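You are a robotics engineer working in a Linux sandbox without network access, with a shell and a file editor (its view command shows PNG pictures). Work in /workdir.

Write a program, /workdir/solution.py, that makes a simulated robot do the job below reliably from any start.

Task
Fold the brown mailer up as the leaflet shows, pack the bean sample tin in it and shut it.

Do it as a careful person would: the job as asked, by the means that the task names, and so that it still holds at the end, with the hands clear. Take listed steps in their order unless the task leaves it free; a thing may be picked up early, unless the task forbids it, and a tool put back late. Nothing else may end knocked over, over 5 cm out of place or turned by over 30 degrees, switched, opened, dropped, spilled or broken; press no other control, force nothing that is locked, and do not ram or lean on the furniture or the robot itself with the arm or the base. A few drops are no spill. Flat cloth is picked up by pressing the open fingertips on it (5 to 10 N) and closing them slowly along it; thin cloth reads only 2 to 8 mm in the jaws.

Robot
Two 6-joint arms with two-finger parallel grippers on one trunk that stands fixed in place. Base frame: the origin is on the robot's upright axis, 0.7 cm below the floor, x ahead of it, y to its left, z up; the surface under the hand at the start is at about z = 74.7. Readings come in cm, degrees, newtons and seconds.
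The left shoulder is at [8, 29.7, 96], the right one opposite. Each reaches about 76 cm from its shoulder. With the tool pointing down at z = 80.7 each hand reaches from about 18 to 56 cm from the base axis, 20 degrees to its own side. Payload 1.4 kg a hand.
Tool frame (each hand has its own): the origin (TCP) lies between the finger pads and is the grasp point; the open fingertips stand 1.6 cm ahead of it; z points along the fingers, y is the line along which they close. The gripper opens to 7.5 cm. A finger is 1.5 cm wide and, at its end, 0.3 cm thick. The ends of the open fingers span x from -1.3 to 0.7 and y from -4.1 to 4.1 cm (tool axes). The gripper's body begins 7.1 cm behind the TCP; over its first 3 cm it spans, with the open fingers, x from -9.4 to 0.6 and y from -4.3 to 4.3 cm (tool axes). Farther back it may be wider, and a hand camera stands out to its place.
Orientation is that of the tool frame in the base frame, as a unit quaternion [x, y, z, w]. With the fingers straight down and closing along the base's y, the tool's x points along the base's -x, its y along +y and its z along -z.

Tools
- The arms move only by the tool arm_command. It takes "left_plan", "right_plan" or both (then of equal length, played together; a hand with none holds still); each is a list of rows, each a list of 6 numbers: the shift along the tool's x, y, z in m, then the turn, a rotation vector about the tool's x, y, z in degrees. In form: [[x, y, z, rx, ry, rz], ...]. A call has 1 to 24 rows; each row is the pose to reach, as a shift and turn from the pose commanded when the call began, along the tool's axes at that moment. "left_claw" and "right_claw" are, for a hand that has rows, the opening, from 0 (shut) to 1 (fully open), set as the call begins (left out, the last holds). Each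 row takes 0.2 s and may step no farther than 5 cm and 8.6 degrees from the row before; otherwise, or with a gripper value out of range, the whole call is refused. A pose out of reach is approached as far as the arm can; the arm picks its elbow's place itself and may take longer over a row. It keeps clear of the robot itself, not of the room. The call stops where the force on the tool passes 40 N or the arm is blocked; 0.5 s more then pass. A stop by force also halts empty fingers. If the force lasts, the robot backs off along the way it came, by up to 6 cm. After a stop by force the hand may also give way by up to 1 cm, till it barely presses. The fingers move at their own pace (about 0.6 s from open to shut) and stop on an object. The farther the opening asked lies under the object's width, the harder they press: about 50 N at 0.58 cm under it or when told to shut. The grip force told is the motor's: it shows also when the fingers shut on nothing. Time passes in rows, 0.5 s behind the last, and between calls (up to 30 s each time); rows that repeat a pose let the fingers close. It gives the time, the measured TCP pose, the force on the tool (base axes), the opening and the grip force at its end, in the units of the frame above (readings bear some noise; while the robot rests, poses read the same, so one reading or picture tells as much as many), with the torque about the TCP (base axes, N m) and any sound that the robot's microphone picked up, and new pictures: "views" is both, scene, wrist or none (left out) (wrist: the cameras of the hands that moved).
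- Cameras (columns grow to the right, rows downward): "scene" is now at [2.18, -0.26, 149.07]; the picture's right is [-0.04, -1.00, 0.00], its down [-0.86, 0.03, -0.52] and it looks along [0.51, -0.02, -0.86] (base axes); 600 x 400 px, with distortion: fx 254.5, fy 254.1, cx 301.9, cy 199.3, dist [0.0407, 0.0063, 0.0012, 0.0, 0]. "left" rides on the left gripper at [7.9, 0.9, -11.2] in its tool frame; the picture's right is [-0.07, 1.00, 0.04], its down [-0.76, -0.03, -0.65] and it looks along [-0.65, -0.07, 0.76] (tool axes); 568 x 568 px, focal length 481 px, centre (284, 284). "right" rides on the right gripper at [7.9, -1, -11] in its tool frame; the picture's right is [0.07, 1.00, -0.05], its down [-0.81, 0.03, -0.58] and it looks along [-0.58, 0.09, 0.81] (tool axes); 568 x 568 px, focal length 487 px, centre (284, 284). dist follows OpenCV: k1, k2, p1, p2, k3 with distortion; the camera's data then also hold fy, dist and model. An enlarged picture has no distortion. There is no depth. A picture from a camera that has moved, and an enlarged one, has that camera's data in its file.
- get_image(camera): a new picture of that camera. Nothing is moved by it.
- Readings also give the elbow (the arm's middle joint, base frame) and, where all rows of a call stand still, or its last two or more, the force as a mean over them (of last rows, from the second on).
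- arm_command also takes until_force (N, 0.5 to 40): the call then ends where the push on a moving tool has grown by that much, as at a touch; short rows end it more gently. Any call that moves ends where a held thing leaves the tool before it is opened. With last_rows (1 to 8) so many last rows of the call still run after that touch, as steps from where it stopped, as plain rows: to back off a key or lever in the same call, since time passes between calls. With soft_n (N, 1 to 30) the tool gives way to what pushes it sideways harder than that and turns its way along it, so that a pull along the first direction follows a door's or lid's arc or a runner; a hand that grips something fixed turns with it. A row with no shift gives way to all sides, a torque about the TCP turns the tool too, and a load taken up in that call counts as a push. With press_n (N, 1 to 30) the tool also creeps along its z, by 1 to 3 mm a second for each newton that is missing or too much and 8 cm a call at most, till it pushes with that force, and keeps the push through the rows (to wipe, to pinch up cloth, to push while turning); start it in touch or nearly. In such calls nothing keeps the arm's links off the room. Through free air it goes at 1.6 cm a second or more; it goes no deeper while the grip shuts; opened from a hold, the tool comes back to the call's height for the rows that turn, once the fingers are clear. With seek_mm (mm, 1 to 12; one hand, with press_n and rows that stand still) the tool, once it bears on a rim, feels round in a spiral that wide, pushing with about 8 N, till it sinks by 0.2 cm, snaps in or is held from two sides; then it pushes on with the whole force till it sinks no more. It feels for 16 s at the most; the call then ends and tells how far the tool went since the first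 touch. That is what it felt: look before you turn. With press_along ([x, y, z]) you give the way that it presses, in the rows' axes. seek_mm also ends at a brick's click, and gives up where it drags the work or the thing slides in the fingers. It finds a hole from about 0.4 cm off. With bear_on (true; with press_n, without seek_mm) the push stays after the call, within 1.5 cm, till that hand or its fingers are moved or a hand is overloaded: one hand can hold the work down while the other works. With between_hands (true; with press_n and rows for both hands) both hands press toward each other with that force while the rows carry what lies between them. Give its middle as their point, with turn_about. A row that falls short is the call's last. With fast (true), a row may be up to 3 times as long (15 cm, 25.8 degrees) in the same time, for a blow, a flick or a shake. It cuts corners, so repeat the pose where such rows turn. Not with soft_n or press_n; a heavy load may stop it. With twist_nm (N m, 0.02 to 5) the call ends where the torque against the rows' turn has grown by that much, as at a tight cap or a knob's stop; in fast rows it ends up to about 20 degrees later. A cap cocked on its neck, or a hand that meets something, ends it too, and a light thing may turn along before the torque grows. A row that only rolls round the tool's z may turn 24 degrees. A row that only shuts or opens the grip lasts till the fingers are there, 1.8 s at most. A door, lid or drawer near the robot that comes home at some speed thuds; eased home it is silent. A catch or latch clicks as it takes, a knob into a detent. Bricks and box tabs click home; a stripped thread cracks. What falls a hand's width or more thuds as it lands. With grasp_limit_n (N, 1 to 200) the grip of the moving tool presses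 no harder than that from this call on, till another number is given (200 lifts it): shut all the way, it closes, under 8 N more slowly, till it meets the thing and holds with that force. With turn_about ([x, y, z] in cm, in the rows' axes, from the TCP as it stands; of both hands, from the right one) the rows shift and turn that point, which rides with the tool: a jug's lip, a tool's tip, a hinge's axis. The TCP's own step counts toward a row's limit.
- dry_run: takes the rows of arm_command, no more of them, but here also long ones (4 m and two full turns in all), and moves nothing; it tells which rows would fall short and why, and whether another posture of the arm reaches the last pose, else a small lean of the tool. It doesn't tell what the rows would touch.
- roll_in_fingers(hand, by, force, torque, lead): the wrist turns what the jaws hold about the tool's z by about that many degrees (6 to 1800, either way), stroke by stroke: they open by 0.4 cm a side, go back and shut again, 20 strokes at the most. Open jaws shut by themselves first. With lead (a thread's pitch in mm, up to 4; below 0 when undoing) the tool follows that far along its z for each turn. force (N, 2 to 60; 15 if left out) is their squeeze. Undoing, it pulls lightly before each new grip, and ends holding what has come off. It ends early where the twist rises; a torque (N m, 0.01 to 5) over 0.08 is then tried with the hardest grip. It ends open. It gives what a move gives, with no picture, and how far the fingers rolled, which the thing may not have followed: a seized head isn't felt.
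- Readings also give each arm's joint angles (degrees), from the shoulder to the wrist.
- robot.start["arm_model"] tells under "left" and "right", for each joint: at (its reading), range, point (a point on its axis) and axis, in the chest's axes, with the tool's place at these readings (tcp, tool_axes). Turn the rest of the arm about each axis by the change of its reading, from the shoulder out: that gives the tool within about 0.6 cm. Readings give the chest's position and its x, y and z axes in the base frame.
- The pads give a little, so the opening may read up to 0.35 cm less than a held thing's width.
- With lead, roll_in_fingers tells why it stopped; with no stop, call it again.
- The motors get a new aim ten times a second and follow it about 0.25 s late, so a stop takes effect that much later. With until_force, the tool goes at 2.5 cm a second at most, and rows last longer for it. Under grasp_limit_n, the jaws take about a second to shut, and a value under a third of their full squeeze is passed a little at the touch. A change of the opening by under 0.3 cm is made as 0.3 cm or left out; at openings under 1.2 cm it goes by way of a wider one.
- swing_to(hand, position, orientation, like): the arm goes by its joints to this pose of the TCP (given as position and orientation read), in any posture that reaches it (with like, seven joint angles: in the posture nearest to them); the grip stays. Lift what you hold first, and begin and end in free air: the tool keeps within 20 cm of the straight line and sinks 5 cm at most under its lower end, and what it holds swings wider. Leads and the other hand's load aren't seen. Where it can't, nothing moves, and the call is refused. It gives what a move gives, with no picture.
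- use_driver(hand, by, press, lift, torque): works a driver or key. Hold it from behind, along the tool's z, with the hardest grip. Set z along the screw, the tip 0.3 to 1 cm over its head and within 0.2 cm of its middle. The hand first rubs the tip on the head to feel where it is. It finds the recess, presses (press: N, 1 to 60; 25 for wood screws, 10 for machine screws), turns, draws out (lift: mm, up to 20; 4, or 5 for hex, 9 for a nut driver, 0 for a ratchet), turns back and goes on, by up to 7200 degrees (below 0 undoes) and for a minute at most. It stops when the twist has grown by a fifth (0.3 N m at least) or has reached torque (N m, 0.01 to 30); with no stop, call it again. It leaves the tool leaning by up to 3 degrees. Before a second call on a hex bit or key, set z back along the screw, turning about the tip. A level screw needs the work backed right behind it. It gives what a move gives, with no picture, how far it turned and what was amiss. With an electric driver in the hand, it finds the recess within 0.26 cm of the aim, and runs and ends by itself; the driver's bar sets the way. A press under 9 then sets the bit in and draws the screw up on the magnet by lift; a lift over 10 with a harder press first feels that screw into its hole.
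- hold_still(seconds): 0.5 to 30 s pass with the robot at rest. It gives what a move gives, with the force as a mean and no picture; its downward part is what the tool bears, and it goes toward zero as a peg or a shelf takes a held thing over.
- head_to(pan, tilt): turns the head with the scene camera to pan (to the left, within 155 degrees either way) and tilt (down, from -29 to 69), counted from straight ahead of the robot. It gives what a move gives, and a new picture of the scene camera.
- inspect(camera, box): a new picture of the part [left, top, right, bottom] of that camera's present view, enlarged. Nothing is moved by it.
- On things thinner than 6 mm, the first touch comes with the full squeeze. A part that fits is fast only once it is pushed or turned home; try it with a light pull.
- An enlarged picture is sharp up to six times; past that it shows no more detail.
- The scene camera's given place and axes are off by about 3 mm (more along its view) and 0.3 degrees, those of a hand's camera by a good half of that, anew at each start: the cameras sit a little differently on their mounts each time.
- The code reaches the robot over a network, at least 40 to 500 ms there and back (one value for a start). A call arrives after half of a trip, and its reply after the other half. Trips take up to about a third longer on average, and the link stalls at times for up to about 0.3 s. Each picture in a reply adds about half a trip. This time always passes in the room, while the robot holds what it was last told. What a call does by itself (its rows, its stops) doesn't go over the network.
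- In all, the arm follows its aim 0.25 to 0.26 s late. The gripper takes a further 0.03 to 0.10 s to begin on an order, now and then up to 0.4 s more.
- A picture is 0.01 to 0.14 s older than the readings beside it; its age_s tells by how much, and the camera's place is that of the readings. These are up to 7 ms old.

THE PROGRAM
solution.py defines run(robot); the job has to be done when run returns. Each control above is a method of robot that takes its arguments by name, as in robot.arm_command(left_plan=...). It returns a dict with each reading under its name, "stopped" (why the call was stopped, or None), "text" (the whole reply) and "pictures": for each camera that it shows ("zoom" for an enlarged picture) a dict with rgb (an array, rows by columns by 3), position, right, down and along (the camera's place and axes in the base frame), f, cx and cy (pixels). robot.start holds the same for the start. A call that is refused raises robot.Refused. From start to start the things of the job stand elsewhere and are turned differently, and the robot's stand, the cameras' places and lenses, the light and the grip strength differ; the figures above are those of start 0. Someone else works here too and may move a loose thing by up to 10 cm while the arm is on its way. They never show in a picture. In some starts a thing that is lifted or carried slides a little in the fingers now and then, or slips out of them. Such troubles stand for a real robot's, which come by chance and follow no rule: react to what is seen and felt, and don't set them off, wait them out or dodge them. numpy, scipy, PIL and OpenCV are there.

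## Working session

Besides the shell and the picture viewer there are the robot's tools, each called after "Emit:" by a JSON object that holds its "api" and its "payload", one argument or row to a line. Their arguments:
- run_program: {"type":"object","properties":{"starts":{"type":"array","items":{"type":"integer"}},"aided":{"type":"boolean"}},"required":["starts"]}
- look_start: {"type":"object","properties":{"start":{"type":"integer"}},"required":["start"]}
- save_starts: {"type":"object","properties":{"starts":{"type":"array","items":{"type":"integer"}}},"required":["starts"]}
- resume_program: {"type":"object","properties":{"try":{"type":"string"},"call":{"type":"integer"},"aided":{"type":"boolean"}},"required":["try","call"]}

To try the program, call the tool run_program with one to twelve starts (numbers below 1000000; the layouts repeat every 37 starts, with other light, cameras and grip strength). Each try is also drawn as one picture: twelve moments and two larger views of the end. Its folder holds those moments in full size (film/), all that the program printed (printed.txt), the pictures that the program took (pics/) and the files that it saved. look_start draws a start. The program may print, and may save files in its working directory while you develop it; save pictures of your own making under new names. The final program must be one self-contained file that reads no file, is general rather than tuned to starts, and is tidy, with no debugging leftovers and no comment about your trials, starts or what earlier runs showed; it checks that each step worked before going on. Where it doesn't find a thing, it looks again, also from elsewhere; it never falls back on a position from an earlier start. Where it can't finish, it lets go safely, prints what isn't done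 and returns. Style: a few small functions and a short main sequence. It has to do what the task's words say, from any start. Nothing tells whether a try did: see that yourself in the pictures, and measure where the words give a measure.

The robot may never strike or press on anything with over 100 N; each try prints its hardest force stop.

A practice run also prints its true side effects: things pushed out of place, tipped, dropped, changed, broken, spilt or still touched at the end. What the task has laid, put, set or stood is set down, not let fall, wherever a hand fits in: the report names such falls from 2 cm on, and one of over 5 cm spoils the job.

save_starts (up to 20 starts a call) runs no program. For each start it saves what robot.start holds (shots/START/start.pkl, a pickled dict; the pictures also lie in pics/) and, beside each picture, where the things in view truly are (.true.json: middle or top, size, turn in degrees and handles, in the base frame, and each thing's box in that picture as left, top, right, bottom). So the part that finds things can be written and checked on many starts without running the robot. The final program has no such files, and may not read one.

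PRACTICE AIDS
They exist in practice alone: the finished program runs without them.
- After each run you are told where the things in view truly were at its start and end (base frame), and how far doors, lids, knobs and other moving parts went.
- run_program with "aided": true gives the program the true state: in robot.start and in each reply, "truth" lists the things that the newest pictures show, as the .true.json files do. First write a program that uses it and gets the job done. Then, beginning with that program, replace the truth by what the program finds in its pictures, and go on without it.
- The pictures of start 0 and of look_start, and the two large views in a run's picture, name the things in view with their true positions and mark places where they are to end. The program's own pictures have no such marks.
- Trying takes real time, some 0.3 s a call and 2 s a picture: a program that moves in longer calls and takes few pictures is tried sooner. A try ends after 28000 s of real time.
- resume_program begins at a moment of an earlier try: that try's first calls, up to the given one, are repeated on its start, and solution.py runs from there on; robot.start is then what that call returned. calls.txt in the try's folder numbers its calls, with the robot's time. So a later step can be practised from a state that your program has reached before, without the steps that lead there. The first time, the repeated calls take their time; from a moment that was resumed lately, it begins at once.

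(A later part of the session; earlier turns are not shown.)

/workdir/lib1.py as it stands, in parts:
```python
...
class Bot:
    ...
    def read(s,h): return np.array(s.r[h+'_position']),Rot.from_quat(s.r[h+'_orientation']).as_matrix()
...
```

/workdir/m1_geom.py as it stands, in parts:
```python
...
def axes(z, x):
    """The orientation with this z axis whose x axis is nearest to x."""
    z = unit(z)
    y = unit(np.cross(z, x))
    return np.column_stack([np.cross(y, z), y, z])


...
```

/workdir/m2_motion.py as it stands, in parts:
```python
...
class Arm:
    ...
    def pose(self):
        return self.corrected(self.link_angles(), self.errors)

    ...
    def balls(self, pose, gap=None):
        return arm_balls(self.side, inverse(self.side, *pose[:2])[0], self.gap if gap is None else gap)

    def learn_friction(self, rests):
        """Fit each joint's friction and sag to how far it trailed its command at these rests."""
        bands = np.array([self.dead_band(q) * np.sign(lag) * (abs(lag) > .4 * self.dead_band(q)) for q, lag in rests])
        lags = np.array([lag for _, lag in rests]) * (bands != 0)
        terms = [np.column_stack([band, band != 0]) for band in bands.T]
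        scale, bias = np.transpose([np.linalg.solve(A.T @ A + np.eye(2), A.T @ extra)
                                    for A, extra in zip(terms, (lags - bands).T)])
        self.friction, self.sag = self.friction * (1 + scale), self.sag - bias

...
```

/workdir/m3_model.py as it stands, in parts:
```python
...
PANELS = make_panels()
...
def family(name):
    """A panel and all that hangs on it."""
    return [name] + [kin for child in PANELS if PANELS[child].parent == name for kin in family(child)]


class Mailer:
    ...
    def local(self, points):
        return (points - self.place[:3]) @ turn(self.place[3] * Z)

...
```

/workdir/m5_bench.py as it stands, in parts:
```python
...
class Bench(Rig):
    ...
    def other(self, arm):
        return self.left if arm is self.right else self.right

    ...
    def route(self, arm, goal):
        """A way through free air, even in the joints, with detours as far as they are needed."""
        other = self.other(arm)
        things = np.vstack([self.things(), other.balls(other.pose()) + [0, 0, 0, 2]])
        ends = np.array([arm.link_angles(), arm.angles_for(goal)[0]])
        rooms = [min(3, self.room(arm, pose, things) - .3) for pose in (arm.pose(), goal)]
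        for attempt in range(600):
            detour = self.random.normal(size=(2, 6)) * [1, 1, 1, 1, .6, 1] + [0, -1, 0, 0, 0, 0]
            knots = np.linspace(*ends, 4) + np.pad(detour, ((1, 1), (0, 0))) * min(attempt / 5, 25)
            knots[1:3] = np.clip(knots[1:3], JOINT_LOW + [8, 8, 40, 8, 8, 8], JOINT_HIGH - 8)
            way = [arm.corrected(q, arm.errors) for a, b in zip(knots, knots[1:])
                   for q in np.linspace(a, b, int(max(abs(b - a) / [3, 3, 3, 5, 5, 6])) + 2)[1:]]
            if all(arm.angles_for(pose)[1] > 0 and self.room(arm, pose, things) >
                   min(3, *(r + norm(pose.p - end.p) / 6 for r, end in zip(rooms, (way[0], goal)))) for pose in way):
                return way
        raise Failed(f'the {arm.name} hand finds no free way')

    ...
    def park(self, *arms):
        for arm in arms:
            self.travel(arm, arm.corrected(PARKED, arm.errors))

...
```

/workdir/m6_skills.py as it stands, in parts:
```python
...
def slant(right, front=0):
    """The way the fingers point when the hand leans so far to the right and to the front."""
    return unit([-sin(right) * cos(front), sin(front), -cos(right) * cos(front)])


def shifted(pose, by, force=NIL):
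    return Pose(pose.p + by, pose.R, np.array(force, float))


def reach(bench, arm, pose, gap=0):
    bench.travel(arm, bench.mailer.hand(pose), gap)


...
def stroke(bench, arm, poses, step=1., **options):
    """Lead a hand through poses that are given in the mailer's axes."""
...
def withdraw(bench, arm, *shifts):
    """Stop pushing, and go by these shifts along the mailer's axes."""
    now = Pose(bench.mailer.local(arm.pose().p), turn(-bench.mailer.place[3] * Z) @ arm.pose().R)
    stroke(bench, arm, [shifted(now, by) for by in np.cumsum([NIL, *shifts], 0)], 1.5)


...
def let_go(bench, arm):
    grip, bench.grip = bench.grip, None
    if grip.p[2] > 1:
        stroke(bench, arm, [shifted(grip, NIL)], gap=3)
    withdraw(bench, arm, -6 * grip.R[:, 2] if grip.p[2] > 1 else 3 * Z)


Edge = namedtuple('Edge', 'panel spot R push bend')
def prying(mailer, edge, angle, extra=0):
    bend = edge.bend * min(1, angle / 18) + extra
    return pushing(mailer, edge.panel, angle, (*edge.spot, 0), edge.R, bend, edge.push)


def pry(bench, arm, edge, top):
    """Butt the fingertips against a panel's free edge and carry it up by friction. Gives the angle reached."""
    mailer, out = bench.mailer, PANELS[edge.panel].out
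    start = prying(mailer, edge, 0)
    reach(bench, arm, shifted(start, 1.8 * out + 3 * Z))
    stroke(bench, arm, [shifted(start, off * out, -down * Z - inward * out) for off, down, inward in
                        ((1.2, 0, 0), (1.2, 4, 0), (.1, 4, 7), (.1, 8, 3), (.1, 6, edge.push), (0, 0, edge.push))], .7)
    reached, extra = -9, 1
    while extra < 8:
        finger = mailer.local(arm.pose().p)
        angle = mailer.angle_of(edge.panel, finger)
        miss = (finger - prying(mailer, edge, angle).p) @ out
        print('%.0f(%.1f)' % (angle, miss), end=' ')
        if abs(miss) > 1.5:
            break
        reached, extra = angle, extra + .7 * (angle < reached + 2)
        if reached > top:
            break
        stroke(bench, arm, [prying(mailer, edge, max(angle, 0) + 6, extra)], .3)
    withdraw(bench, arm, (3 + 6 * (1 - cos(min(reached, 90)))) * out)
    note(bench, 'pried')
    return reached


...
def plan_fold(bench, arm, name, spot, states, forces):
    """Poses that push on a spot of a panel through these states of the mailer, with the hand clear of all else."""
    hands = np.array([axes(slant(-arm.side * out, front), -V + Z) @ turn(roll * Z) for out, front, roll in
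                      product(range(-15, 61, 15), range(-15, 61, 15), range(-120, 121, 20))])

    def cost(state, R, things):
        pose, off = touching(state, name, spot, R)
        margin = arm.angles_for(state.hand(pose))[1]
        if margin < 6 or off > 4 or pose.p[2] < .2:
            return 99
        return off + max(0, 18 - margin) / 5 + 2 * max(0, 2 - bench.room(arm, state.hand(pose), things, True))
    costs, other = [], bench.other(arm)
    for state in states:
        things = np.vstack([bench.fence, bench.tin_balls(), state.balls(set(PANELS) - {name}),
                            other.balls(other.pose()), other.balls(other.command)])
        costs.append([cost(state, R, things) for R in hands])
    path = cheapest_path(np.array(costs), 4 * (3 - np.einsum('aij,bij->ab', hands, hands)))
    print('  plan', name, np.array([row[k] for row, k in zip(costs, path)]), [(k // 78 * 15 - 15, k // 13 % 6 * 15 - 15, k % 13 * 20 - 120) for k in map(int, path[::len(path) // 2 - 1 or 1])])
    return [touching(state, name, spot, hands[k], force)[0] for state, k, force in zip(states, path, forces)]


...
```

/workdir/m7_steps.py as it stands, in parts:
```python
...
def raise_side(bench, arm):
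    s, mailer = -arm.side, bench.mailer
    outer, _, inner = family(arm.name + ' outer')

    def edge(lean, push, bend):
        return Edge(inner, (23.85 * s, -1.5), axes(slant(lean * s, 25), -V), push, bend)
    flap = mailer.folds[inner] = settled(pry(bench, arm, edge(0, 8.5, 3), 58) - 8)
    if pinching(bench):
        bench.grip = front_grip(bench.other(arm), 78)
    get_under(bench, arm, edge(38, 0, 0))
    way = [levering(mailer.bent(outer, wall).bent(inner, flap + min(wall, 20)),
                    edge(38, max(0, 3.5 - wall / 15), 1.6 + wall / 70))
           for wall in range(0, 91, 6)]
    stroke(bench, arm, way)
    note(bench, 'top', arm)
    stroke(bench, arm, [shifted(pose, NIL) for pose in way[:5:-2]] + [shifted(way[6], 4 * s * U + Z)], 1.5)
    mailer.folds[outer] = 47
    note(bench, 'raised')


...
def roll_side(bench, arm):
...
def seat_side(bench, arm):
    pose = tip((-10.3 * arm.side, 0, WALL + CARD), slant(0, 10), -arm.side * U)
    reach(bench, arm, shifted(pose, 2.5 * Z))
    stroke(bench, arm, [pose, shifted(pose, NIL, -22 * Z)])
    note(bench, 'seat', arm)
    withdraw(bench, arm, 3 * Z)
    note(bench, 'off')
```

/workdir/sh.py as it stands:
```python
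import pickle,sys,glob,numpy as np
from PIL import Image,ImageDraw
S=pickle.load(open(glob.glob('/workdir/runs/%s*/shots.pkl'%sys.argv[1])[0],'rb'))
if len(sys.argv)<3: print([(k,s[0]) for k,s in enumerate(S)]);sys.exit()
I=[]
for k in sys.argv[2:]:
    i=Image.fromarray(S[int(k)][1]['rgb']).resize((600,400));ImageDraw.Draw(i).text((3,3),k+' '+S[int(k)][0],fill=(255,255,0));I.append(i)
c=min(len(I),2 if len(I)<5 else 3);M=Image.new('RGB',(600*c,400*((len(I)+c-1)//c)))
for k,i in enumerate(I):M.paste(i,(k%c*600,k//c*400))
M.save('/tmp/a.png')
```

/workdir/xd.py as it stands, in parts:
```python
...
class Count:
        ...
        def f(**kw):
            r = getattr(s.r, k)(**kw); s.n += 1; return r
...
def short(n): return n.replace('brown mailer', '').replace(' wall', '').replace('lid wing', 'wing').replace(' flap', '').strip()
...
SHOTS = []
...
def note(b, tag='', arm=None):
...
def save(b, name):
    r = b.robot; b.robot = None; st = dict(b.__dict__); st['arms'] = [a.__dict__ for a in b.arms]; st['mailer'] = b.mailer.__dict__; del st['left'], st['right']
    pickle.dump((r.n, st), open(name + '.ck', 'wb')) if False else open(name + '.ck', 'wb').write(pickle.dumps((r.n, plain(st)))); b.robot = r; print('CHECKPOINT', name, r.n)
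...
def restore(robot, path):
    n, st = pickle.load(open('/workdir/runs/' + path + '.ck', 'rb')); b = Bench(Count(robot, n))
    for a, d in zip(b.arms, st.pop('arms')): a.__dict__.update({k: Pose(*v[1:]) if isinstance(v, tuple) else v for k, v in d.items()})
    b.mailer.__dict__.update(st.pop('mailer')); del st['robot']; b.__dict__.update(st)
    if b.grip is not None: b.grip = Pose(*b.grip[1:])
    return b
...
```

Emit:
{"api": "resume_program", "payload": {
  "try": "054_start3",
  "call": 266,
  "aided": true
}}

```text
start 3: the program ran to its end; ended at 844 s after 69 calls; force stops 0; side effects: roast box is still touched; picture: runs/055_start3/film.png
truly, at the start (base frame, cm): brown mailer middle [37.5, -1.5, 75.0], turned -86.0 degrees; bean sample tin middle [57.6, -26.7, 76.5], turned -24.0 degrees; brown mailer inside top [37.9, -1.5, 75.1], turned -86.0 degrees; brown mailer right inner wall middle [38.9, -22.4, 75.0], turned to 0.0 degrees (shut 90.0, open 0.0); brown mailer right wall top middle [38.6, -18.9, 75.0], turned to 0.0 degrees (shut 90.0, open 0.0); brown mailer right outer wall middle [38.4, -15.5, 75.0], turned to 0.0 degrees (shut 90.0, open 0.0); brown mailer right front ear middle [28.7, -15.6, 75.0], turned to -0.0 degrees (shut 90.0, open 0.0); brown mailer left front ear middle [26.9, 11.3, 75.0], turned to -0.0 degrees (shut 90.0, open 0.0); brown mailer front wall middle [27.7, -2.2, 75.0], turned to 0.0 degrees (shut 90.0, open 0.0); brown mailer right back ear middle [48.0, -14.3, 75.0], turned to 0.0 degrees (shut 90.0, open 0.0); brown mailer left outer wall middle [36.5, 12.5, 75.0], turned to 0.0 degrees (shut 90.0, open 0.0); brown mailer left wall top middle [36.3, 15.9, 75.0], turned to 0.0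 degrees (shut 90.0, open 0.0); brown mailer left inner wall middle [36.1, 19.4, 75.0], turned to 0.0 degrees (shut 90.0, open 0.0); brown mailer left back ear middle [46.2, 12.6, 75.0], turned to 0.0 degrees (shut 90.0, open 0.0); brown mailer back wall middle [47.3, -0.8, 75.0], turned to -0.0 degrees (shut 90.0, open 0.0); brown mailer right lid wing middle [57.8, -12.2, 75.0], turned to 0.0 degrees (shut 90.0, open 0.0)
truly, at the end (base frame, cm): brown mailer middle [41.7, 2.4, 75.0], turned -94.0 degrees; bean sample tin middle [57.2, -26.7, 76.5], turned -21.0 degrees; brown mailer inside top [42.1, 2.4, 75.1], turned -94.0 degrees; brown mailer right inner wall middle [41.1, -7.7, 78.2], turned to 88.6 degrees (shut 90.0, open 0.0); brown mailer right outer wall middle [41.0, -8.4, 78.2], turned to 89.6 degrees (shut 90.0, open 0.0); brown mailer right wall top middle [41.0, -8.1, 81.3], turned to 90.8 degrees (shut 90.0, open 0.0); brown mailer left lid wing middle [48.4, 13.7, 88.0], turned to 32.5 degrees (shut 90.0, open 0.0); brown mailer front wall middle [35.1, 2.9, 78.1], turned to 89.1 degrees (shut 90.0, open 0.0); brown mailer left front ear middle [38.7, 13.1, 78.1], turned to 91.4 degrees (shut 90.0, open 0.0); brown mailer back wall middle [48.5, 2.0, 78.2], turned to 88.4 degrees (shut 90.0, open 0.0); brown mailer left outer wall middle [42.7, 16.4, 75.0], turned to -0.0 degrees (shut 90.0, open 0.0); brown mailer left wall top middle [42.9, 19.9, 75.0], turned to 0.1 degrees (shut 90.0, open 0.0); brown mailer lid middle [48.9, 2.0, 87.8], turned to -1.2 degrees (shut 90.0, open 0.0); brown mailer left inner wall middle [43.1, 23.3, 75.0], turned to -0.0 degrees (shut 90.0, open 0.0); brown mailer right lid wing middle [48.1, -10.1, 87.9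], turned to -0.0 degrees (shut 90.0, open 0.0); brown mailer tuck flap middle [49.3, 1.9, 97.1], turned to 0.0 degrees (shut 90.0, open 0.0)
truly, parts that move: brown mailer right inner wall turns from 90 (shut) to 0 (open) degrees: 0 at the start, 0 to 109.1 on the way, 88.6 at the end; brown mailer right wall top turns from 90 (shut) to 0 (open) degrees: 0 at the start, -0.4 to 94.4 on the way, 90.8 at the end; brown mailer right outer wall turns from 90 (shut) to 0 (open) degrees: 0 at the start, 0 to 90.4 on the way, 89.6 at the end; brown mailer right front ear turns from 90 (shut) to 0 (open) degrees: -0 at the start, -1.4 to 172 on the way, 89.6 at the end; brown mailer left front ear turns from 90 (shut) to 0 (open) degrees: -0 at the start, -0 to 171.7 on the way, 91.4 at the end; brown mailer front wall turns from 90 (shut) to 0 (open) degrees: 0 at the start, 0 to 91.3 on the way, 89.1 at the end; brown mailer right back ear turns from 90 (shut) to 0 (open) degrees: 0 at the start, 0 to 0 on the way, 0 at the end; brown mailer left outer wall turns from 90 (shut) to 0 (open) degrees: 0 at the start, 0 to 0.7 on the way, -0 at the end
  >> heard: click, click
270 seat r tip [10.5 -0.3  6.1] err [ 0.2 -0.3 -0.4] m43 Rtop=91 Rinner=88 
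272 off 
  plan left back ear [3.  1.9 1.4 0.8 0.5 0.4 0.3 0.2 1.  0.9 1.7 2.9 2.8 3.8 4.  4.3] [(45, 0, 100), (60, 0, 60), (45, 45, 40)]
  hold [ 5. -2.] [-0.3  0.2 -1. ] [ 0.8 -0.5 -0.3] -22.0 0.7
  ARMS 0.4 40 47
  short -0.02289 top l tip [-6.2  5.2  2.4] err [ 0.3 -0.   0.3] m26 MOVED [-0.5  0.3  0.   0.8] tilt 0 Lback ear=172 
292 swept Lback ear=95 
  plan left front ear [0.4 0.3 0.2 0.2 0.2 0.2 0.2 0.2 0.3 1.2 1.4 2.  2.8] [(45, 30, 0), (45, 30, 0), (45, 0, -20)]
  short -0.64297 top l tip [-6.3 -5.6  3.7] err [ 0.2 -0.6 -0.1] m40 Lfront ear=172 
299 swept Lfront ear=91 
CHECKPOINT ears 299
-1(0.4) 4(0.4) 8(0.3) 14(0.3) 20(0.3) 25(0.2) 73(-0.8) 309 pried 
312 under l tip [-21.5  -1.5   1.2] err [ 0.9 -0.7  0. ] m47 
315 top l tip [-6.7 -0.6 10.7] err [ 0.  -0.7 -0.6] m51 lid=-2 
317 raised 
CHECKPOINT raised 317
322 25 l tip [-9.8 -4.3  2.9] err [ 1.3 -3.8 -2.9] m40 MOVED [ 0.1 -0.3  0.  -1.1] tilt 0 
324 55 l tip [-10.2  -4.8   2.2] err [ 0.7 -4.3 -3. ] m42 Lfront ear=85 
326 80 l tip [-11.1  -4.5   2.1] err [ 0.1 -4.  -2.7] m45 Lfront ear=66 
328 down 2.58 l tip [-10.3  -2.9   0.4] err [-0.1 -2.4 -1. ] m63 Lfront ear=79 
330 shut 0.20 l tip [-10.3  -2.7   0.4] err [ 0.2 -2.2 -1. ] m63 Lfront ear=92 
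333 off Lwing=32 
  ARMS 0.6 25 47
  >> left hand out of reach, approached as far as the arm can: row 16 (row 16: the arm would meet the other arm; short by 0.6 cm and 7.
EXC Failed('the left hand was stopped on its way') [('main', 1251), ('left_side', 1248), ('seat_side', 1157), ('reach', 756), ('travel', 662)]
```

```bash
cd /workdir
python3 - <<'E'
s=open('m7_steps.py').read()
s=s.replace("edge(0, 8.5, 3), 58) - 8)","edge(0, 11.5, 3), 52) - 8)")
open('m7_steps.py','w').write(s)
s=open('m5_bench.py').read()
s=s.replace("other.balls(other.pose()) + [0, 0, 0, 2]])","other.body() + [0, 0, 0, 2]])")
open('m5_bench.py','w').write(s)
s=open('m6_skills.py').read()
s=s.replace("""state.balls(set(PANELS) - {name}),
                            other.balls(other.pose()), other.balls(other.command)])""","state.balls(set(PANELS) - set(family(name))), other.body()])")
open('m6_skills.py','w').write(s)
s=open('m2_motion.py').read()
s=s.replace("    def learn_friction",'''    def body(self):
        """The arm's balls where it is and where it is told to be."""
        return np.vstack([self.balls(self.pose()), self.balls(self.command)])

    def learn_friction''')
open('m2_motion.py','w').write(s)
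E
cat > x5.py <<'E'
def main(robot):
    b=restore(robot,'055_start3/ears');L,R=b.arms
    raise_side(b,L);save(b,'raised');roll_side(b,L);let_go(b,R);b.park(R);seat_side(b,L);b.park(L);note(b,'box');save(b,'box')
E
./mk x5.py
```

```text
(no output)
```

Emit:
{"api": "resume_program", "payload": {
  "try": "055_start3",
  "call": 299,
  "aided": true
}}

```text
start 3: the program ran to its end; ended at 875 s after 46 calls; force stops 0; side effects: none; picture: runs/056_start3/film.png
truly, at the start (base frame, cm): brown mailer middle [37.5, -1.5, 75.0], turned -86.0 degrees; bean sample tin middle [57.6, -26.7, 76.5], turned -24.0 degrees; brown mailer inside top [37.9, -1.5, 75.1], turned -86.0 degrees; brown mailer right inner wall middle [38.9, -22.4, 75.0], turned to 0.0 degrees (shut 90.0, open 0.0); brown mailer right wall top middle [38.6, -18.9, 75.0], turned to 0.0 degrees (shut 90.0, open 0.0); brown mailer right outer wall middle [38.4, -15.5, 75.0], turned to 0.0 degrees (shut 90.0, open 0.0); brown mailer right front ear middle [28.7, -15.6, 75.0], turned to -0.0 degrees (shut 90.0, open 0.0); brown mailer left front ear middle [26.9, 11.3, 75.0], turned to -0.0 degrees (shut 90.0, open 0.0); brown mailer front wall middle [27.7, -2.2, 75.0], turned to 0.0 degrees (shut 90.0, open 0.0); brown mailer right back ear middle [48.0, -14.3, 75.0], turned to 0.0 degrees (shut 90.0, open 0.0); brown mailer left outer wall middle [36.5, 12.5, 75.0], turned to 0.0 degrees (shut 90.0, open 0.0); brown mailer left wall top middle [36.3, 15.9, 75.0], turned to 0.0 degrees (shut 90.0, open 0.0); brown mailer left inner wall middle [36.1, 19.4, 75.0], turned to 0.0 degrees (shut 90.0, open 0.0); brown mailer left back ear middle [46.2, 12.6, 75.0], turned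 to 0.0 degrees (shut 90.0, open 0.0); brown mailer back wall middle [47.3, -0.8, 75.0], turned to -0.0 degrees (shut 90.0, open 0.0); brown mailer right lid wing middle [57.8, -12.2, 75.0], turned to 0.0 degrees (shut 90.0, open 0.0)
truly, at the end (base frame, cm): brown mailer middle [41.6, 2.5, 75.0], turned -93.0 degrees; bean sample tin middle [57.2, -26.7, 76.5], turned -21.0 degrees; brown mailer inside top [42.0, 2.5, 75.1], turned -93.0 degrees
truly, parts that move: brown mailer right inner wall turns from 90 (shut) to 0 (open) degrees: 0 at the start, 0 to 105 on the way, 88.6 at the end; brown mailer right wall top turns from 90 (shut) to 0 (open) degrees: 0 at the start, 0 to 90.9 on the way, 90.7 at the end; brown mailer right outer wall turns from 90 (shut) to 0 (open) degrees: 0 at the start, 0 to 89.8 on the way, 89.6 at the end; brown mailer right front ear turns from 90 (shut) to 0 (open) degrees: -0 at the start, -0 to 89.6 on the way, 89.6 at the end; brown mailer left front ear turns from 90 (shut) to 0 (open) degrees: -0 at the start, -0 to 171.7 on the way, 91.5 at the end; brown mailer front wall turns from 90 (shut) to 0 (open) degrees: 0 at the start, 0 to 91.3 on the way, 90.8 at the end; brown mailer right back ear turns from 90 (shut) to 0 (open) degrees: 0 at the start, 0 to 89.6 on the way, 89.6 at the end; brown mailer left outer wall turns from 90 (shut) to 0 (open) degrees: 0 at the start, 0 to 0.8 on the way, 0.1 at the end
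-1(0.4) 3(0.4) 8(0.3) 12(0.3) 18(0.3) 23(0.3) 100(0.4) 309 pried Rback ear=90 
312 under l tip [-20.5  -1.4   2.8] err [ 1.  -0.6  0.2] m48 
315 top l tip [-5.4  0.4 10.5] err [-0.5  0.5  0.2] m50 Lwing=59 back=85 lid=-7 
317 raised back=88 Lwing=41 
CHECKPOINT raised 317
322 25 l tip [-9.8 -4.3  2.9] err [ 1.3 -3.8 -2.9] m40 MOVED [ 0.1 -0.3  0.  -0.6] tilt 0 
324 55 l tip [-10.3  -4.8   2.2] err [ 0.7 -4.3 -2.9] m42 Lfront ear=85 
326 80 l tip [-11.2  -4.6   2.1] err [ 0.1 -4.1 -2.7] m44 Lfront ear=67 
328 down 2.58 l tip [-10.1  -2.6   0.4] err [ 0.1 -2.1 -1. ] m63 Lfront ear=81 lid=-1 
330 shut 0.20 l tip [-10.3  -2.6   0.4] err [ 0.2 -2.1 -1. ] m63 Lfront ear=92 
333 off 
340 seat l tip [-10.2  -1.1   4.9] err [ 0.1 -1.1 -1.6] m47 Lfront ear=93 Lwing=33 front=91 
342 off Lfront ear=92 
345 box 
CHECKPOINT box 345
```

```bash
cd /workdir && cat > x5.py <<'E'
def wrist(b,arm,tag):
    r=b.robot.inspect(camera=arm.name,box=[225,270,345,390]);SHOTS.append((tag,r['pictures']['zoom'],None,{},None))
    T={short(t['name']):t['now'] for t in r['truth'] if 'now' in t}
    print(tag,[T.get('left '+n) for n in ('outer','top','inner')],b.mailer.local(arm.pose().p),end='; ')
def main(robot):
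    b=restore(robot,'055_start3/ears');L,R=b.arms;arm=L;mailer=b.mailer
    for lean,front in ((0,25),(12,20)):
        edge=Edge('left inner',(-23.85,-1.5),axes(slant(-lean,front),-V),9,3);out=-U
        start = prying(mailer, edge, 0)
        reach(b, arm, shifted(start, 1.8 * out + 3 * Z))
        stroke(b, arm, [shifted(start, off * out, -down * Z - inward * out) for off, down, inward in
                        ((1.2, 0, 0), (1.2, 4, 0), (.1, 4, 7), (.1, 8, 3), (.1, 6, edge.push), (0, 0, edge.push))], .7)
        wrist(b,L,'0')
        for a in (12,22):
            stroke(b,arm,[prying(mailer,edge,a-5,1),prying(mailer,edge,a,1)],.3);wrist(b,L,str(a))
        withdraw(b,arm,3*out);print()
E
./mk x5.py
```

```text
(no output)
```

Emit:
{"api": "resume_program", "payload": {
  "try": "055_start3",
  "call": 299,
  "aided": true
}}

```text
start 3: the program ran to its end; ended at 802 s after 16 calls; force stops 0; side effects: roast box is still touched; picture: runs/057_start3/film.png
truly, at the start (base frame, cm): brown mailer middle [37.5, -1.5, 75.0], turned -86.0 degrees; bean sample tin middle [57.6, -26.7, 76.5], turned -24.0 degrees; brown mailer inside top [37.9, -1.5, 75.1], turned -86.0 degrees; brown mailer right inner wall middle [38.9, -22.4, 75.0], turned to 0.0 degrees (shut 90.0, open 0.0); brown mailer right wall top middle [38.6, -18.9, 75.0], turned to 0.0 degrees (shut 90.0, open 0.0); brown mailer right outer wall middle [38.4, -15.5, 75.0], turned to 0.0 degrees (shut 90.0, open 0.0); brown mailer right front ear middle [28.7, -15.6, 75.0], turned to -0.0 degrees (shut 90.0, open 0.0); brown mailer left front ear middle [26.9, 11.3, 75.0], turned to -0.0 degrees (shut 90.0, open 0.0); brown mailer front wall middle [27.7, -2.2,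 75.0], turned to 0.0 degrees (shut 90.0, open 0.0); brown mailer right back ear middle [48.0, -14.3, 75.0], turned to 0.0 degrees (shut 90.0, open 0.0); brown mailer left outer wall middle [36.5, 12.5, 75.0], turned to 0.0 degrees (shut 90.0, open 0.0); brown mailer left wall top middle [36.3, 15.9, 75.0], turned to 0.0 degrees (shut 90.0, open 0.0); brown mailer left inner wall middle [36.1, 19.4, 75.0], turned to 0.0 degrees (shut 90.0, open 0.0); brown mailer left back ear middle [46.2, 12.6, 75.0], turned to 0.0 degrees (shut 90.0, open 0.0); brown mailer back wall middle [47.3, -0.8, 75.0], turned to -0.0 degrees (shut 90.0, open 0.0); brown mailer right lid wing middle [57.8, -12.2, 75.0], turned to 0.0 degrees (shut 90.0, open 0.0)
truly, at the end (base frame, cm): brown mailer middle [41.6, 2.6, 75.0], turned -92.0 degrees; brown mailer inside top [42.0, 2.6, 75.1], turned -92.0 degrees; brown mailer right inner wall middle [41.2, -7.6, 78.2], turned to 88.5 degrees (shut 90.0, open 0.0); brown mailer right outer wall middle [41.1, -8.3, 78.2], turned to 89.6 degrees (shut 90.0, open 0.0); brown mailer right wall top middle [41.1, -7.9, 81.3], turned to 90.8 degrees (shut 90.0, open 0.0); brown mailer front wall middle [34.9, 2.8, 78.1], turned to 89.3 degrees (shut 90.0, open 0.0); brown mailer left inner wall middle [42.4, 23.5, 75.0], turned to 0.1 degrees (shut 90.0, open 0.0); brown mailer left wall top middle [42.3, 20.0, 75.0], turned to -0.1 degrees (shut 90.0, open 0.0); brown mailer back wall middle [48.3, 2.3, 78.2], turned to 88.4 degrees (shut 90.0, open 0.0); brown mailer left outer wall middle [42.1, 16.6, 75.0], turned to 0.0 degrees (shut 90.0, open 0.0); brown mailer lid middle [48.5, 2.3, 87.8], turned to 0.3 degrees (shut 90.0, open 0.0); brown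 mailer left front ear middle [38.3, 13.1, 78.1], turned to 91.4 degrees (shut 90.0, open 0.0); brown mailer left back ear middle [45.7, 12.6, 78.1], turned to 95.3 degrees (shut 90.0, open 0.0); brown mailer left lid wing middle [47.7, 14.0, 88.0], turned to 32.8 degrees (shut 90.0, open 0.0); brown mailer tuck flap middle [48.7, 2.3, 97.1], turned to 0.0 degrees (shut 90.0, open 0.0); leaflet middle [78.0, 28.9, 88.1], turned -69.0 degrees
truly, parts that move: brown mailer right inner wall turns from 90 (shut) to 0 (open) degrees: 0 at the start, 0 to 88.5 on the way, 88.5 at the end; brown mailer right wall top turns from 90 (shut) to 0 (open) degrees: 0 at the start, 0 to 90.8 on the way, 90.8 at the end; brown mailer right outer wall turns from 90 (shut) to 0 (open) degrees: 0 at the start, 0 to 89.6 on the way, 89.6 at the end; brown mailer right front ear turns from 90 (shut) to 0 (open) degrees: -0 at the start, -0 to -0 on the way, -0 at the end; brown mailer left front ear turns from 90 (shut) to 0 (open) degrees: -0 at the start, -0 to 91.4 on the way, 91.4 at the end; brown mailer front wall turns from 90 (shut) to 0 (open) degrees: 0 at the start, 0 to 89.3 on the way, 89.3 at the end; brown mailer right back ear turns from 90 (shut) to 0 (open) degrees: 0 at the start, 0 to 0 on the way, 0 at the end; brown mailer left outer wall turns from 90 (shut) to 0 (open) degrees: 0 at the start, 0 to 0 on the way, 0 at the end
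0 [-0.0, 0.6, 0.0] [-24.2  -1.7   0.2]; 12 [-0.0, 5.4, 5.6] [-23.7  -1.5   1.4]; 22 [-0.0, 10.5, 10.7] [-23.4  -1.5   2.5]; 
0 [-0.0, 0.0, 0.3] [-23.8  -1.7   0.2]; 12 [-0.0, 6.7, 6.8] [-23.6  -1.6   1.6]; 22 [-0.0, 11.7, 11.9] [-23.3  -1.7   2.7];
```

```bash
cd /workdir && python3 sh.py 057 0 1 2 3 4 5
```

```text
(no output)
```

View /tmp/a.png

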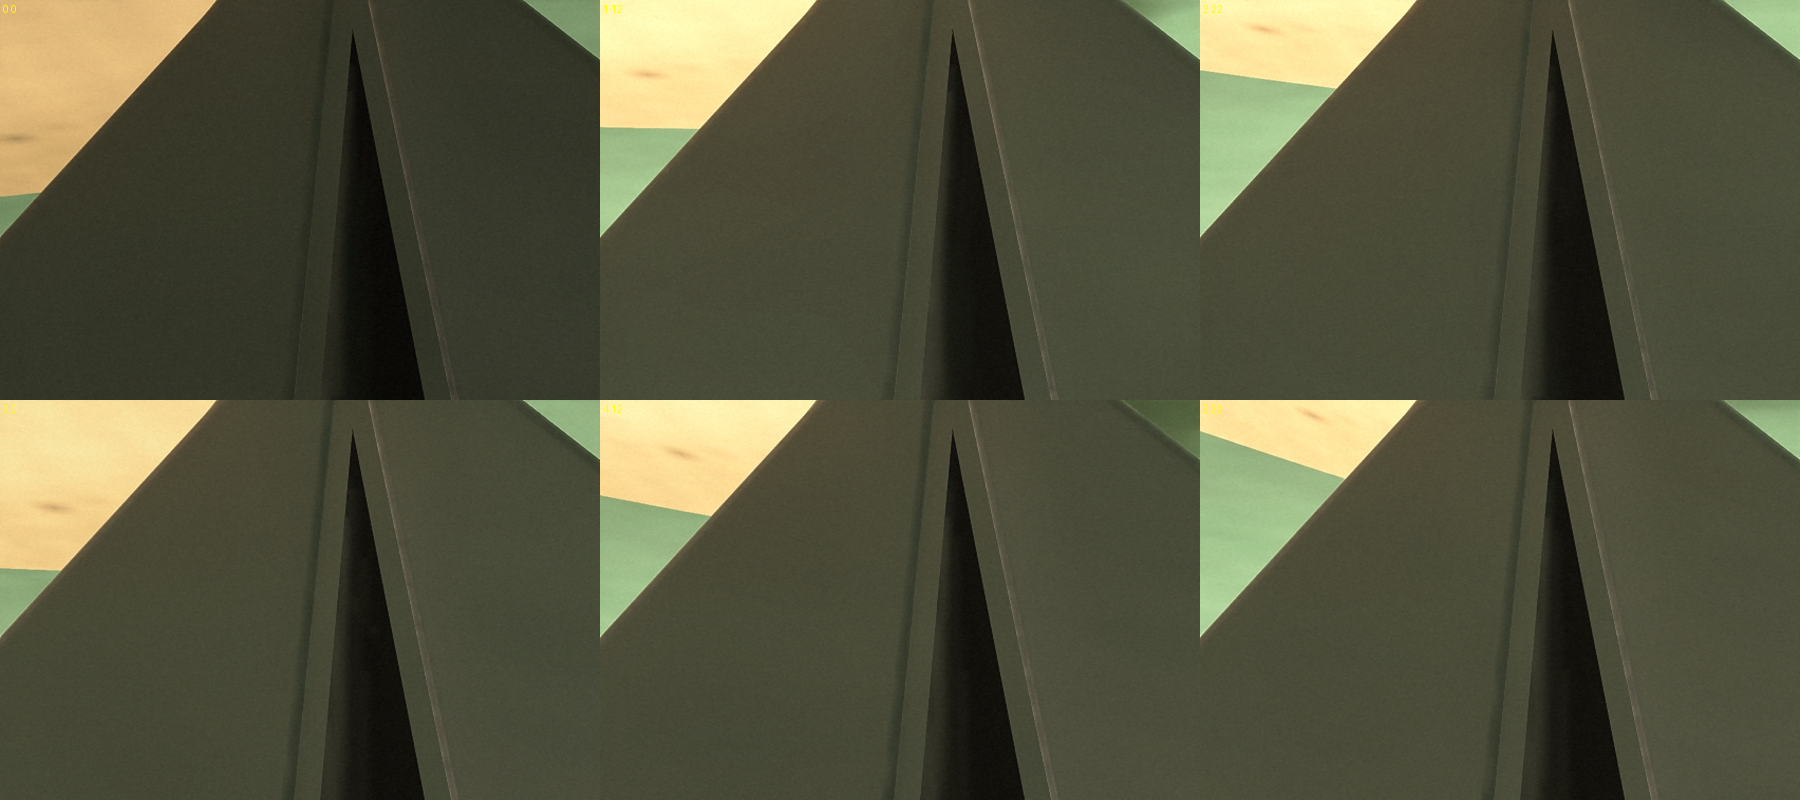

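```bash
cd /workdir && python3 - <<'E'
s=open('x5.py').read()
s=s.replace("[225,270,345,390]","[235,185,355,265]").replace("        wrist(b,L,'0')\n","        stroke(b,arm,[prying(mailer,edge,a,1) for a in (6,12,18)],.3)\n").replace("for a in (12,22):","for a in (22,25,28,31,34):").replace("[prying(mailer,edge,a-5,1),prying(mailer,edge,a,1)],.3);wrist(b,L,str(a))","[prying(mailer,edge,a,1)],.3);wrist(b,L,str(a))\n            if mailer.local(arm.pose().p)[0]>-21.5:break")
open('x5.py','w').write(s)
E
./mk x5.py
```

```text
(no output)
```

Emit:
{"api": "resume_program", "payload": {
  "try": "055_start3",
  "call": 299,
  "aided": true
}}

```text
start 3: the program ran to its end; ended at 815 s after 28 calls; force stops 0; side effects: roast box is still touched; picture: runs/058_start3/film.png
truly, at the start (base frame, cm): brown mailer middle [37.5, -1.5, 75.0], turned -86.0 degrees; bean sample tin middle [57.6, -26.7, 76.5], turned -24.0 degrees; brown mailer inside top [37.9, -1.5, 75.1], turned -86.0 degrees; brown mailer right inner wall middle [38.9, -22.4, 75.0], turned to 0.0 degrees (shut 90.0, open 0.0); brown mailer right wall top middle [38.6, -18.9, 75.0], turned to 0.0 degrees (shut 90.0, open 0.0); brown mailer right outer wall middle [38.4, -15.5, 75.0], turned to 0.0 degrees (shut 90.0, open 0.0); brown mailer right front ear middle [28.7, -15.6, 75.0], turned to -0.0 degrees (shut 90.0, open 0.0); brown mailer left front ear middle [26.9, 11.3, 75.0], turned to -0.0 degrees (shut 90.0, open 0.0); brown mailer front wall middle [27.7, -2.2, 75.0], turned to 0.0 degrees (shut 90.0, open 0.0); brown mailer right back ear middle [48.0, -14.3, 75.0], turned to 0.0 degrees (shut 90.0, open 0.0); brown mailer left outer wall middle [36.5, 12.5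, 75.0], turned to 0.0 degrees (shut 90.0, open 0.0); brown mailer left wall top middle [36.3, 15.9, 75.0], turned to 0.0 degrees (shut 90.0, open 0.0); brown mailer left inner wall middle [36.1, 19.4, 75.0], turned to 0.0 degrees (shut 90.0, open 0.0); brown mailer left back ear middle [46.2, 12.6, 75.0], turned to 0.0 degrees (shut 90.0, open 0.0); brown mailer back wall middle [47.3, -0.8, 75.0], turned to -0.0 degrees (shut 90.0, open 0.0); brown mailer right lid wing middle [57.8, -12.2, 75.0], turned to 0.0 degrees (shut 90.0, open 0.0)
truly, at the end (base frame, cm): brown mailer middle [41.6, 2.6, 75.0], turned -93.0 degrees; brown mailer inside top [42.0, 2.6, 75.1], turned -93.0 degrees; brown mailer right inner wall middle [41.1, -7.6, 78.2], turned to 88.5 degrees (shut 90.0, open 0.0); brown mailer right outer wall middle [41.1, -8.3, 78.2], turned to 89.6 degrees (shut 90.0, open 0.0); brown mailer right wall top middle [41.1, -7.9, 81.3], turned to 90.8 degrees (shut 90.0, open 0.0); brown mailer front wall middle [34.9, 2.9, 78.1], turned to 89.3 degrees (shut 90.0, open 0.0); brown mailer left inner wall middle [42.5, 23.4, 75.5], turned to 9.6 degrees (shut 90.0, open 0.0); brown mailer left wall top middle [42.4, 20.0, 75.0], turned to 0.2 degrees (shut 90.0, open 0.0); brown mailer back wall middle [48.3, 2.3, 78.2], turned to 88.4 degrees (shut 90.0, open 0.0); brown mailer left outer wall middle [42.2, 16.6, 75.0], turned to 0.0 degrees (shut 90.0, open 0.0); brown mailer lid middle [48.6, 2.3, 87.8], turned to 0.3 degrees (shut 90.0, open 0.0); brown mailer left front ear middle [38.4, 13.1, 78.1], turned to 91.4 degrees (shut 90.0, open 0.0); brown mailer left back ear middle [45.8, 12.6, 78.1], turned to 95.3 degrees (shut 90.0, open 0.0); brown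 mailer left lid wing middle [47.8, 14.0, 88.0], turned to 32.8 degrees (shut 90.0, open 0.0); brown mailer tuck flap middle [48.8, 2.3, 97.1], turned to 0.0 degrees (shut 90.0, open 0.0); leaflet middle [78.0, 28.9, 88.1], turned -69.0 degrees
truly, parts that move: brown mailer right inner wall turns from 90 (shut) to 0 (open) degrees: 0 at the start, 0 to 88.5 on the way, 88.5 at the end; brown mailer right wall top turns from 90 (shut) to 0 (open) degrees: 0 at the start, 0 to 90.8 on the way, 90.8 at the end; brown mailer right outer wall turns from 90 (shut) to 0 (open) degrees: 0 at the start, 0 to 89.6 on the way, 89.6 at the end; brown mailer right front ear turns from 90 (shut) to 0 (open) degrees: -0 at the start, -0 to -0 on the way, -0 at the end; brown mailer left front ear turns from 90 (shut) to 0 (open) degrees: -0 at the start, -0 to 91.4 on the way, 91.4 at the end; brown mailer front wall turns from 90 (shut) to 0 (open) degrees: 0 at the start, 0 to 89.3 on the way, 89.3 at the end; brown mailer right back ear turns from 90 (shut) to 0 (open) degrees: 0 at the start, 0 to 0 on the way, 0 at the end; brown mailer left outer wall turns from 90 (shut) to 0 (open) degrees: 0 at the start, 0 to 0 on the way, 0 at the end
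22 [-0.0, 10.6, 10.8] [-23.4  -1.5   2.5]; 25 [-0.0, 11.8, 12.1] [-23.3  -1.5   2.8]; 28 [-0.0, 13.4, 13.8] [-23.2  -1.5   3.1]; 31 [-0.0, 14.6, 15.1] [-23.   -1.5   3.4]; 34 [-0.0, 14.6, 17.9] [-22.9  -1.5   3.7]; 
22 [-0.0, 10.7, 15.9] [-23.5  -1.8   2.7]; 25 [-0.0, 11.9, 17.3] [-23.4  -1.8   3. ]; 28 [-0.0, 12.8, 20.5] [-23.1  -1.8   3.4]; 31 [-0.0, 12.8, 23.8] [-22.9  -1.8   3.7]; 34 [-0.0, 12.8, 25.8] [-22.8  -1.8   3.9];
```

```bash
cd /workdir && python3 - <<'E'
s=open('m7_steps.py').read()
s=s.replace("edge(0, 11.5, 3), 52) - 8)","edge(4, 9.5, 3), 52) - 8)")
open('m7_steps.py','w').write(s)
s=open('m6_skills.py').read()
s=s.replace("extra + .7 * (angle < reached + 2)","extra + .5 * (angle < reached + 1)").replace("max(angle, 0) + 6, extra)], .3)","max(angle, 0) + 4, extra)], .15)").replace("print('%.0f(%.1f)' % (angle, miss), end=' ')","print('%.0f' % angle, end=' ')")
open('m6_skills.py','w').write(s)
E
cat > x5.py <<'E'
def main(robot):
    b=restore(robot,'055_start3/ears');L,R=b.arms
    raise_side(b,L);save(b,'raised');assert b.tf['left outer']>30;roll_side(b,L);let_go(b,R);b.park(R);seat_side(b,L);b.park(L);note(b,'box');save(b,'box')
E
./mk x5.py
```

```text
(no output)
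```

Emit:
{"api": "resume_program", "payload": {
  "try": "055_start3",
  "call": 299,
  "aided": true
}}

```text
start 3: the program ran to its end; ended at 841 s after 35 calls; force stops 1, the hardest at 41 N; side effects: roast box is still touched; roast box left roll is still touched; picture: runs/059_start3/film.png
truly, at the start (base frame, cm): brown mailer middle [37.5, -1.5, 75.0], turned -86.0 degrees; bean sample tin middle [57.6, -26.7, 76.5], turned -24.0 degrees; brown mailer inside top [37.9, -1.5, 75.1], turned -86.0 degrees; brown mailer right inner wall middle [38.9, -22.4, 75.0], turned to 0.0 degrees (shut 90.0, open 0.0); brown mailer right wall top middle [38.6, -18.9, 75.0], turned to 0.0 degrees (shut 90.0, open 0.0); brown mailer right outer wall middle [38.4, -15.5, 75.0], turned to 0.0 degrees (shut 90.0, open 0.0); brown mailer right front ear middle [28.7, -15.6, 75.0], turned to -0.0 degrees (shut 90.0, open 0.0); brown mailer left front ear middle [26.9, 11.3, 75.0], turned to -0.0 degrees (shut 90.0, open 0.0); brown mailer front wall middle [27.7, -2.2, 75.0], turned to 0.0 degrees (shut 90.0, open 0.0); brown mailer right back ear middle [48.0, -14.3, 75.0], turned to 0.0 degrees (shut 90.0, open 0.0); brown mailer left outer wall middle [36.5, 12.5, 75.0], turned to 0.0 degrees (shut 90.0, open 0.0); brown mailer left wall top middle [36.3, 15.9, 75.0], turned to 0.0 degrees (shut 90.0, open 0.0); brown mailer left inner wall middle [36.1, 19.4, 75.0], turned to 0.0 degrees (shut 90.0, open 0.0); brown mailer left back ear middle [46.2, 12.6, 75.0], turned to 0.0 degrees (shut 90.0, open 0.0); brown mailer back wall middle [47.3, -0.8, 75.0], turned to -0.0 degrees (shut 90.0, open 0.0); brown mailer right lid wing middle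 [57.8, -12.2, 75.0], turned to 0.0 degrees (shut 90.0, open 0.0)
truly, at the end (base frame, cm): brown mailer middle [41.7, 2.4, 75.0], turned -93.0 degrees; bean sample tin middle [57.2, -26.7, 76.5], turned -21.0 degrees; brown mailer inside top [42.1, 2.4, 75.1], turned -93.0 degrees; brown mailer left wall top middle [42.2, 13.2, 81.7], turned to -0.0 degrees (shut 90.0, open 0.0); brown mailer left inner wall middle [42.2, 12.8, 85.1], turned to 6.1 degrees (shut 90.0, open 0.0); brown mailer right inner wall middle [41.2, -7.7, 78.2], turned to 88.5 degrees (shut 90.0, open 0.0); brown mailer left outer wall middle [42.2, 13.2, 78.2], turned to 90.5 degrees (shut 90.0, open 0.0); brown mailer right outer wall middle [41.1, -8.4, 78.2], turned to 89.6 degrees (shut 90.0, open 0.0); brown mailer left front ear middle [38.5, 12.8, 78.1], turned to 95.9 degrees (shut 90.0, open 0.0); brown mailer right wall top middle [41.1, -8.1, 81.3], turned to 90.8 degrees (shut 90.0, open 0.0); brown mailer front wall middle [35.0, 2.7, 78.1], turned to 89.1 degrees (shut 90.0, open 0.0); brown mailer left back ear middle [46.0, 12.3, 78.1], turned to 97.0 degrees (shut 90.0, open 0.0); brown mailer left lid wing middle [47.1, 11.8, 88.1], turned to 89.7 degrees (shut 90.0, open 0.0); brown mailer back wall middle [48.5, 2.0, 78.2], turned to 87.8 degrees (shut 90.0, open 0.0); brown mailer lid middle [48.9, 2.0, 87.8], turned to -1.0 degrees (shut 90.0, open 0.0); brown mailer right lid wing middle [48.3, -10.0, 87.9], turned to -0.0 degrees (shut 90.0, open 0.0)
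truly, parts that move: brown mailer right inner wall turns from 90 (shut) to 0 (open) degrees: 0 at the start, 0 to 88.5 on the way, 88.5 at the end; brown mailer right wall top turns from 90 (shut) to 0 (open) degrees: 0 at the start, 0 to 90.8 on the way, 90.8 at the end; brown mailer right outer wall turns from 90 (shut) to 0 (open) degrees: 0 at the start, 0 to 89.6 on the way, 89.6 at the end; brown mailer right front ear turns from 90 (shut) to 0 (open) degrees: -0 at the start, -0 to -0 on the way, -0 at the end; brown mailer left front ear turns from 90 (shut) to 0 (open) degrees: -0 at the start, -0 to 111.9 on the way, 95.9 at the end; brown mailer front wall turns from 90 (shut) to 0 (open) degrees: 0 at the start, 0 to 89.3 on the way, 89.1 at the end; brown mailer right back ear turns from 90 (shut) to 0 (open) degrees: 0 at the start, 0 to 0 on the way, 0 at the end; brown mailer left outer wall turns from 90 (shut) to 0 (open) degrees: 0 at the start, 0 to 91.1 on the way, 90.5 at the end
-0 2 5 8 12 16 21 24 28 33 37 41 46 53 316 pried Linner=17 
319 under l tip [-23.4  -1.3   0.3] err [-0.6 -0.5 -0.1] m47 
322 top l tip [-8.3 -0.3 11.3] err [-0.3 -0.2 -0.3] m50 Linner=32 Ltop=9 Lwing=149 Louter=87 back=87 lid=-3 
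324 raised Linner=18 Ltop=1 Louter=42 Lwing=78 lid=-1 
CHECKPOINT raised 324
329 25 l tip [-12.3  -0.7   5.2] err [-1.2 -0.2 -0.5] m40 Ltop=3 Louter=91 Linner=3 Lfront ear=111 Lback ear=112 Lwing=93 
331 55 l tip [-12.5  -0.7   5.5] err [-1.5 -0.2  0.3] m41 
333 80 l tip [-12.8  -0.6   5.9] err [-1.6 -0.1  1.1] m44 
  >> stopped in row 6 (left hand): the force on the tool passed its limit at 41 N (the readings are from after the stop); the commanded
EXC Failed('the left hand was stopped') [('main', 1250), ('roll_side', 1144), ('stroke', 774)]
```

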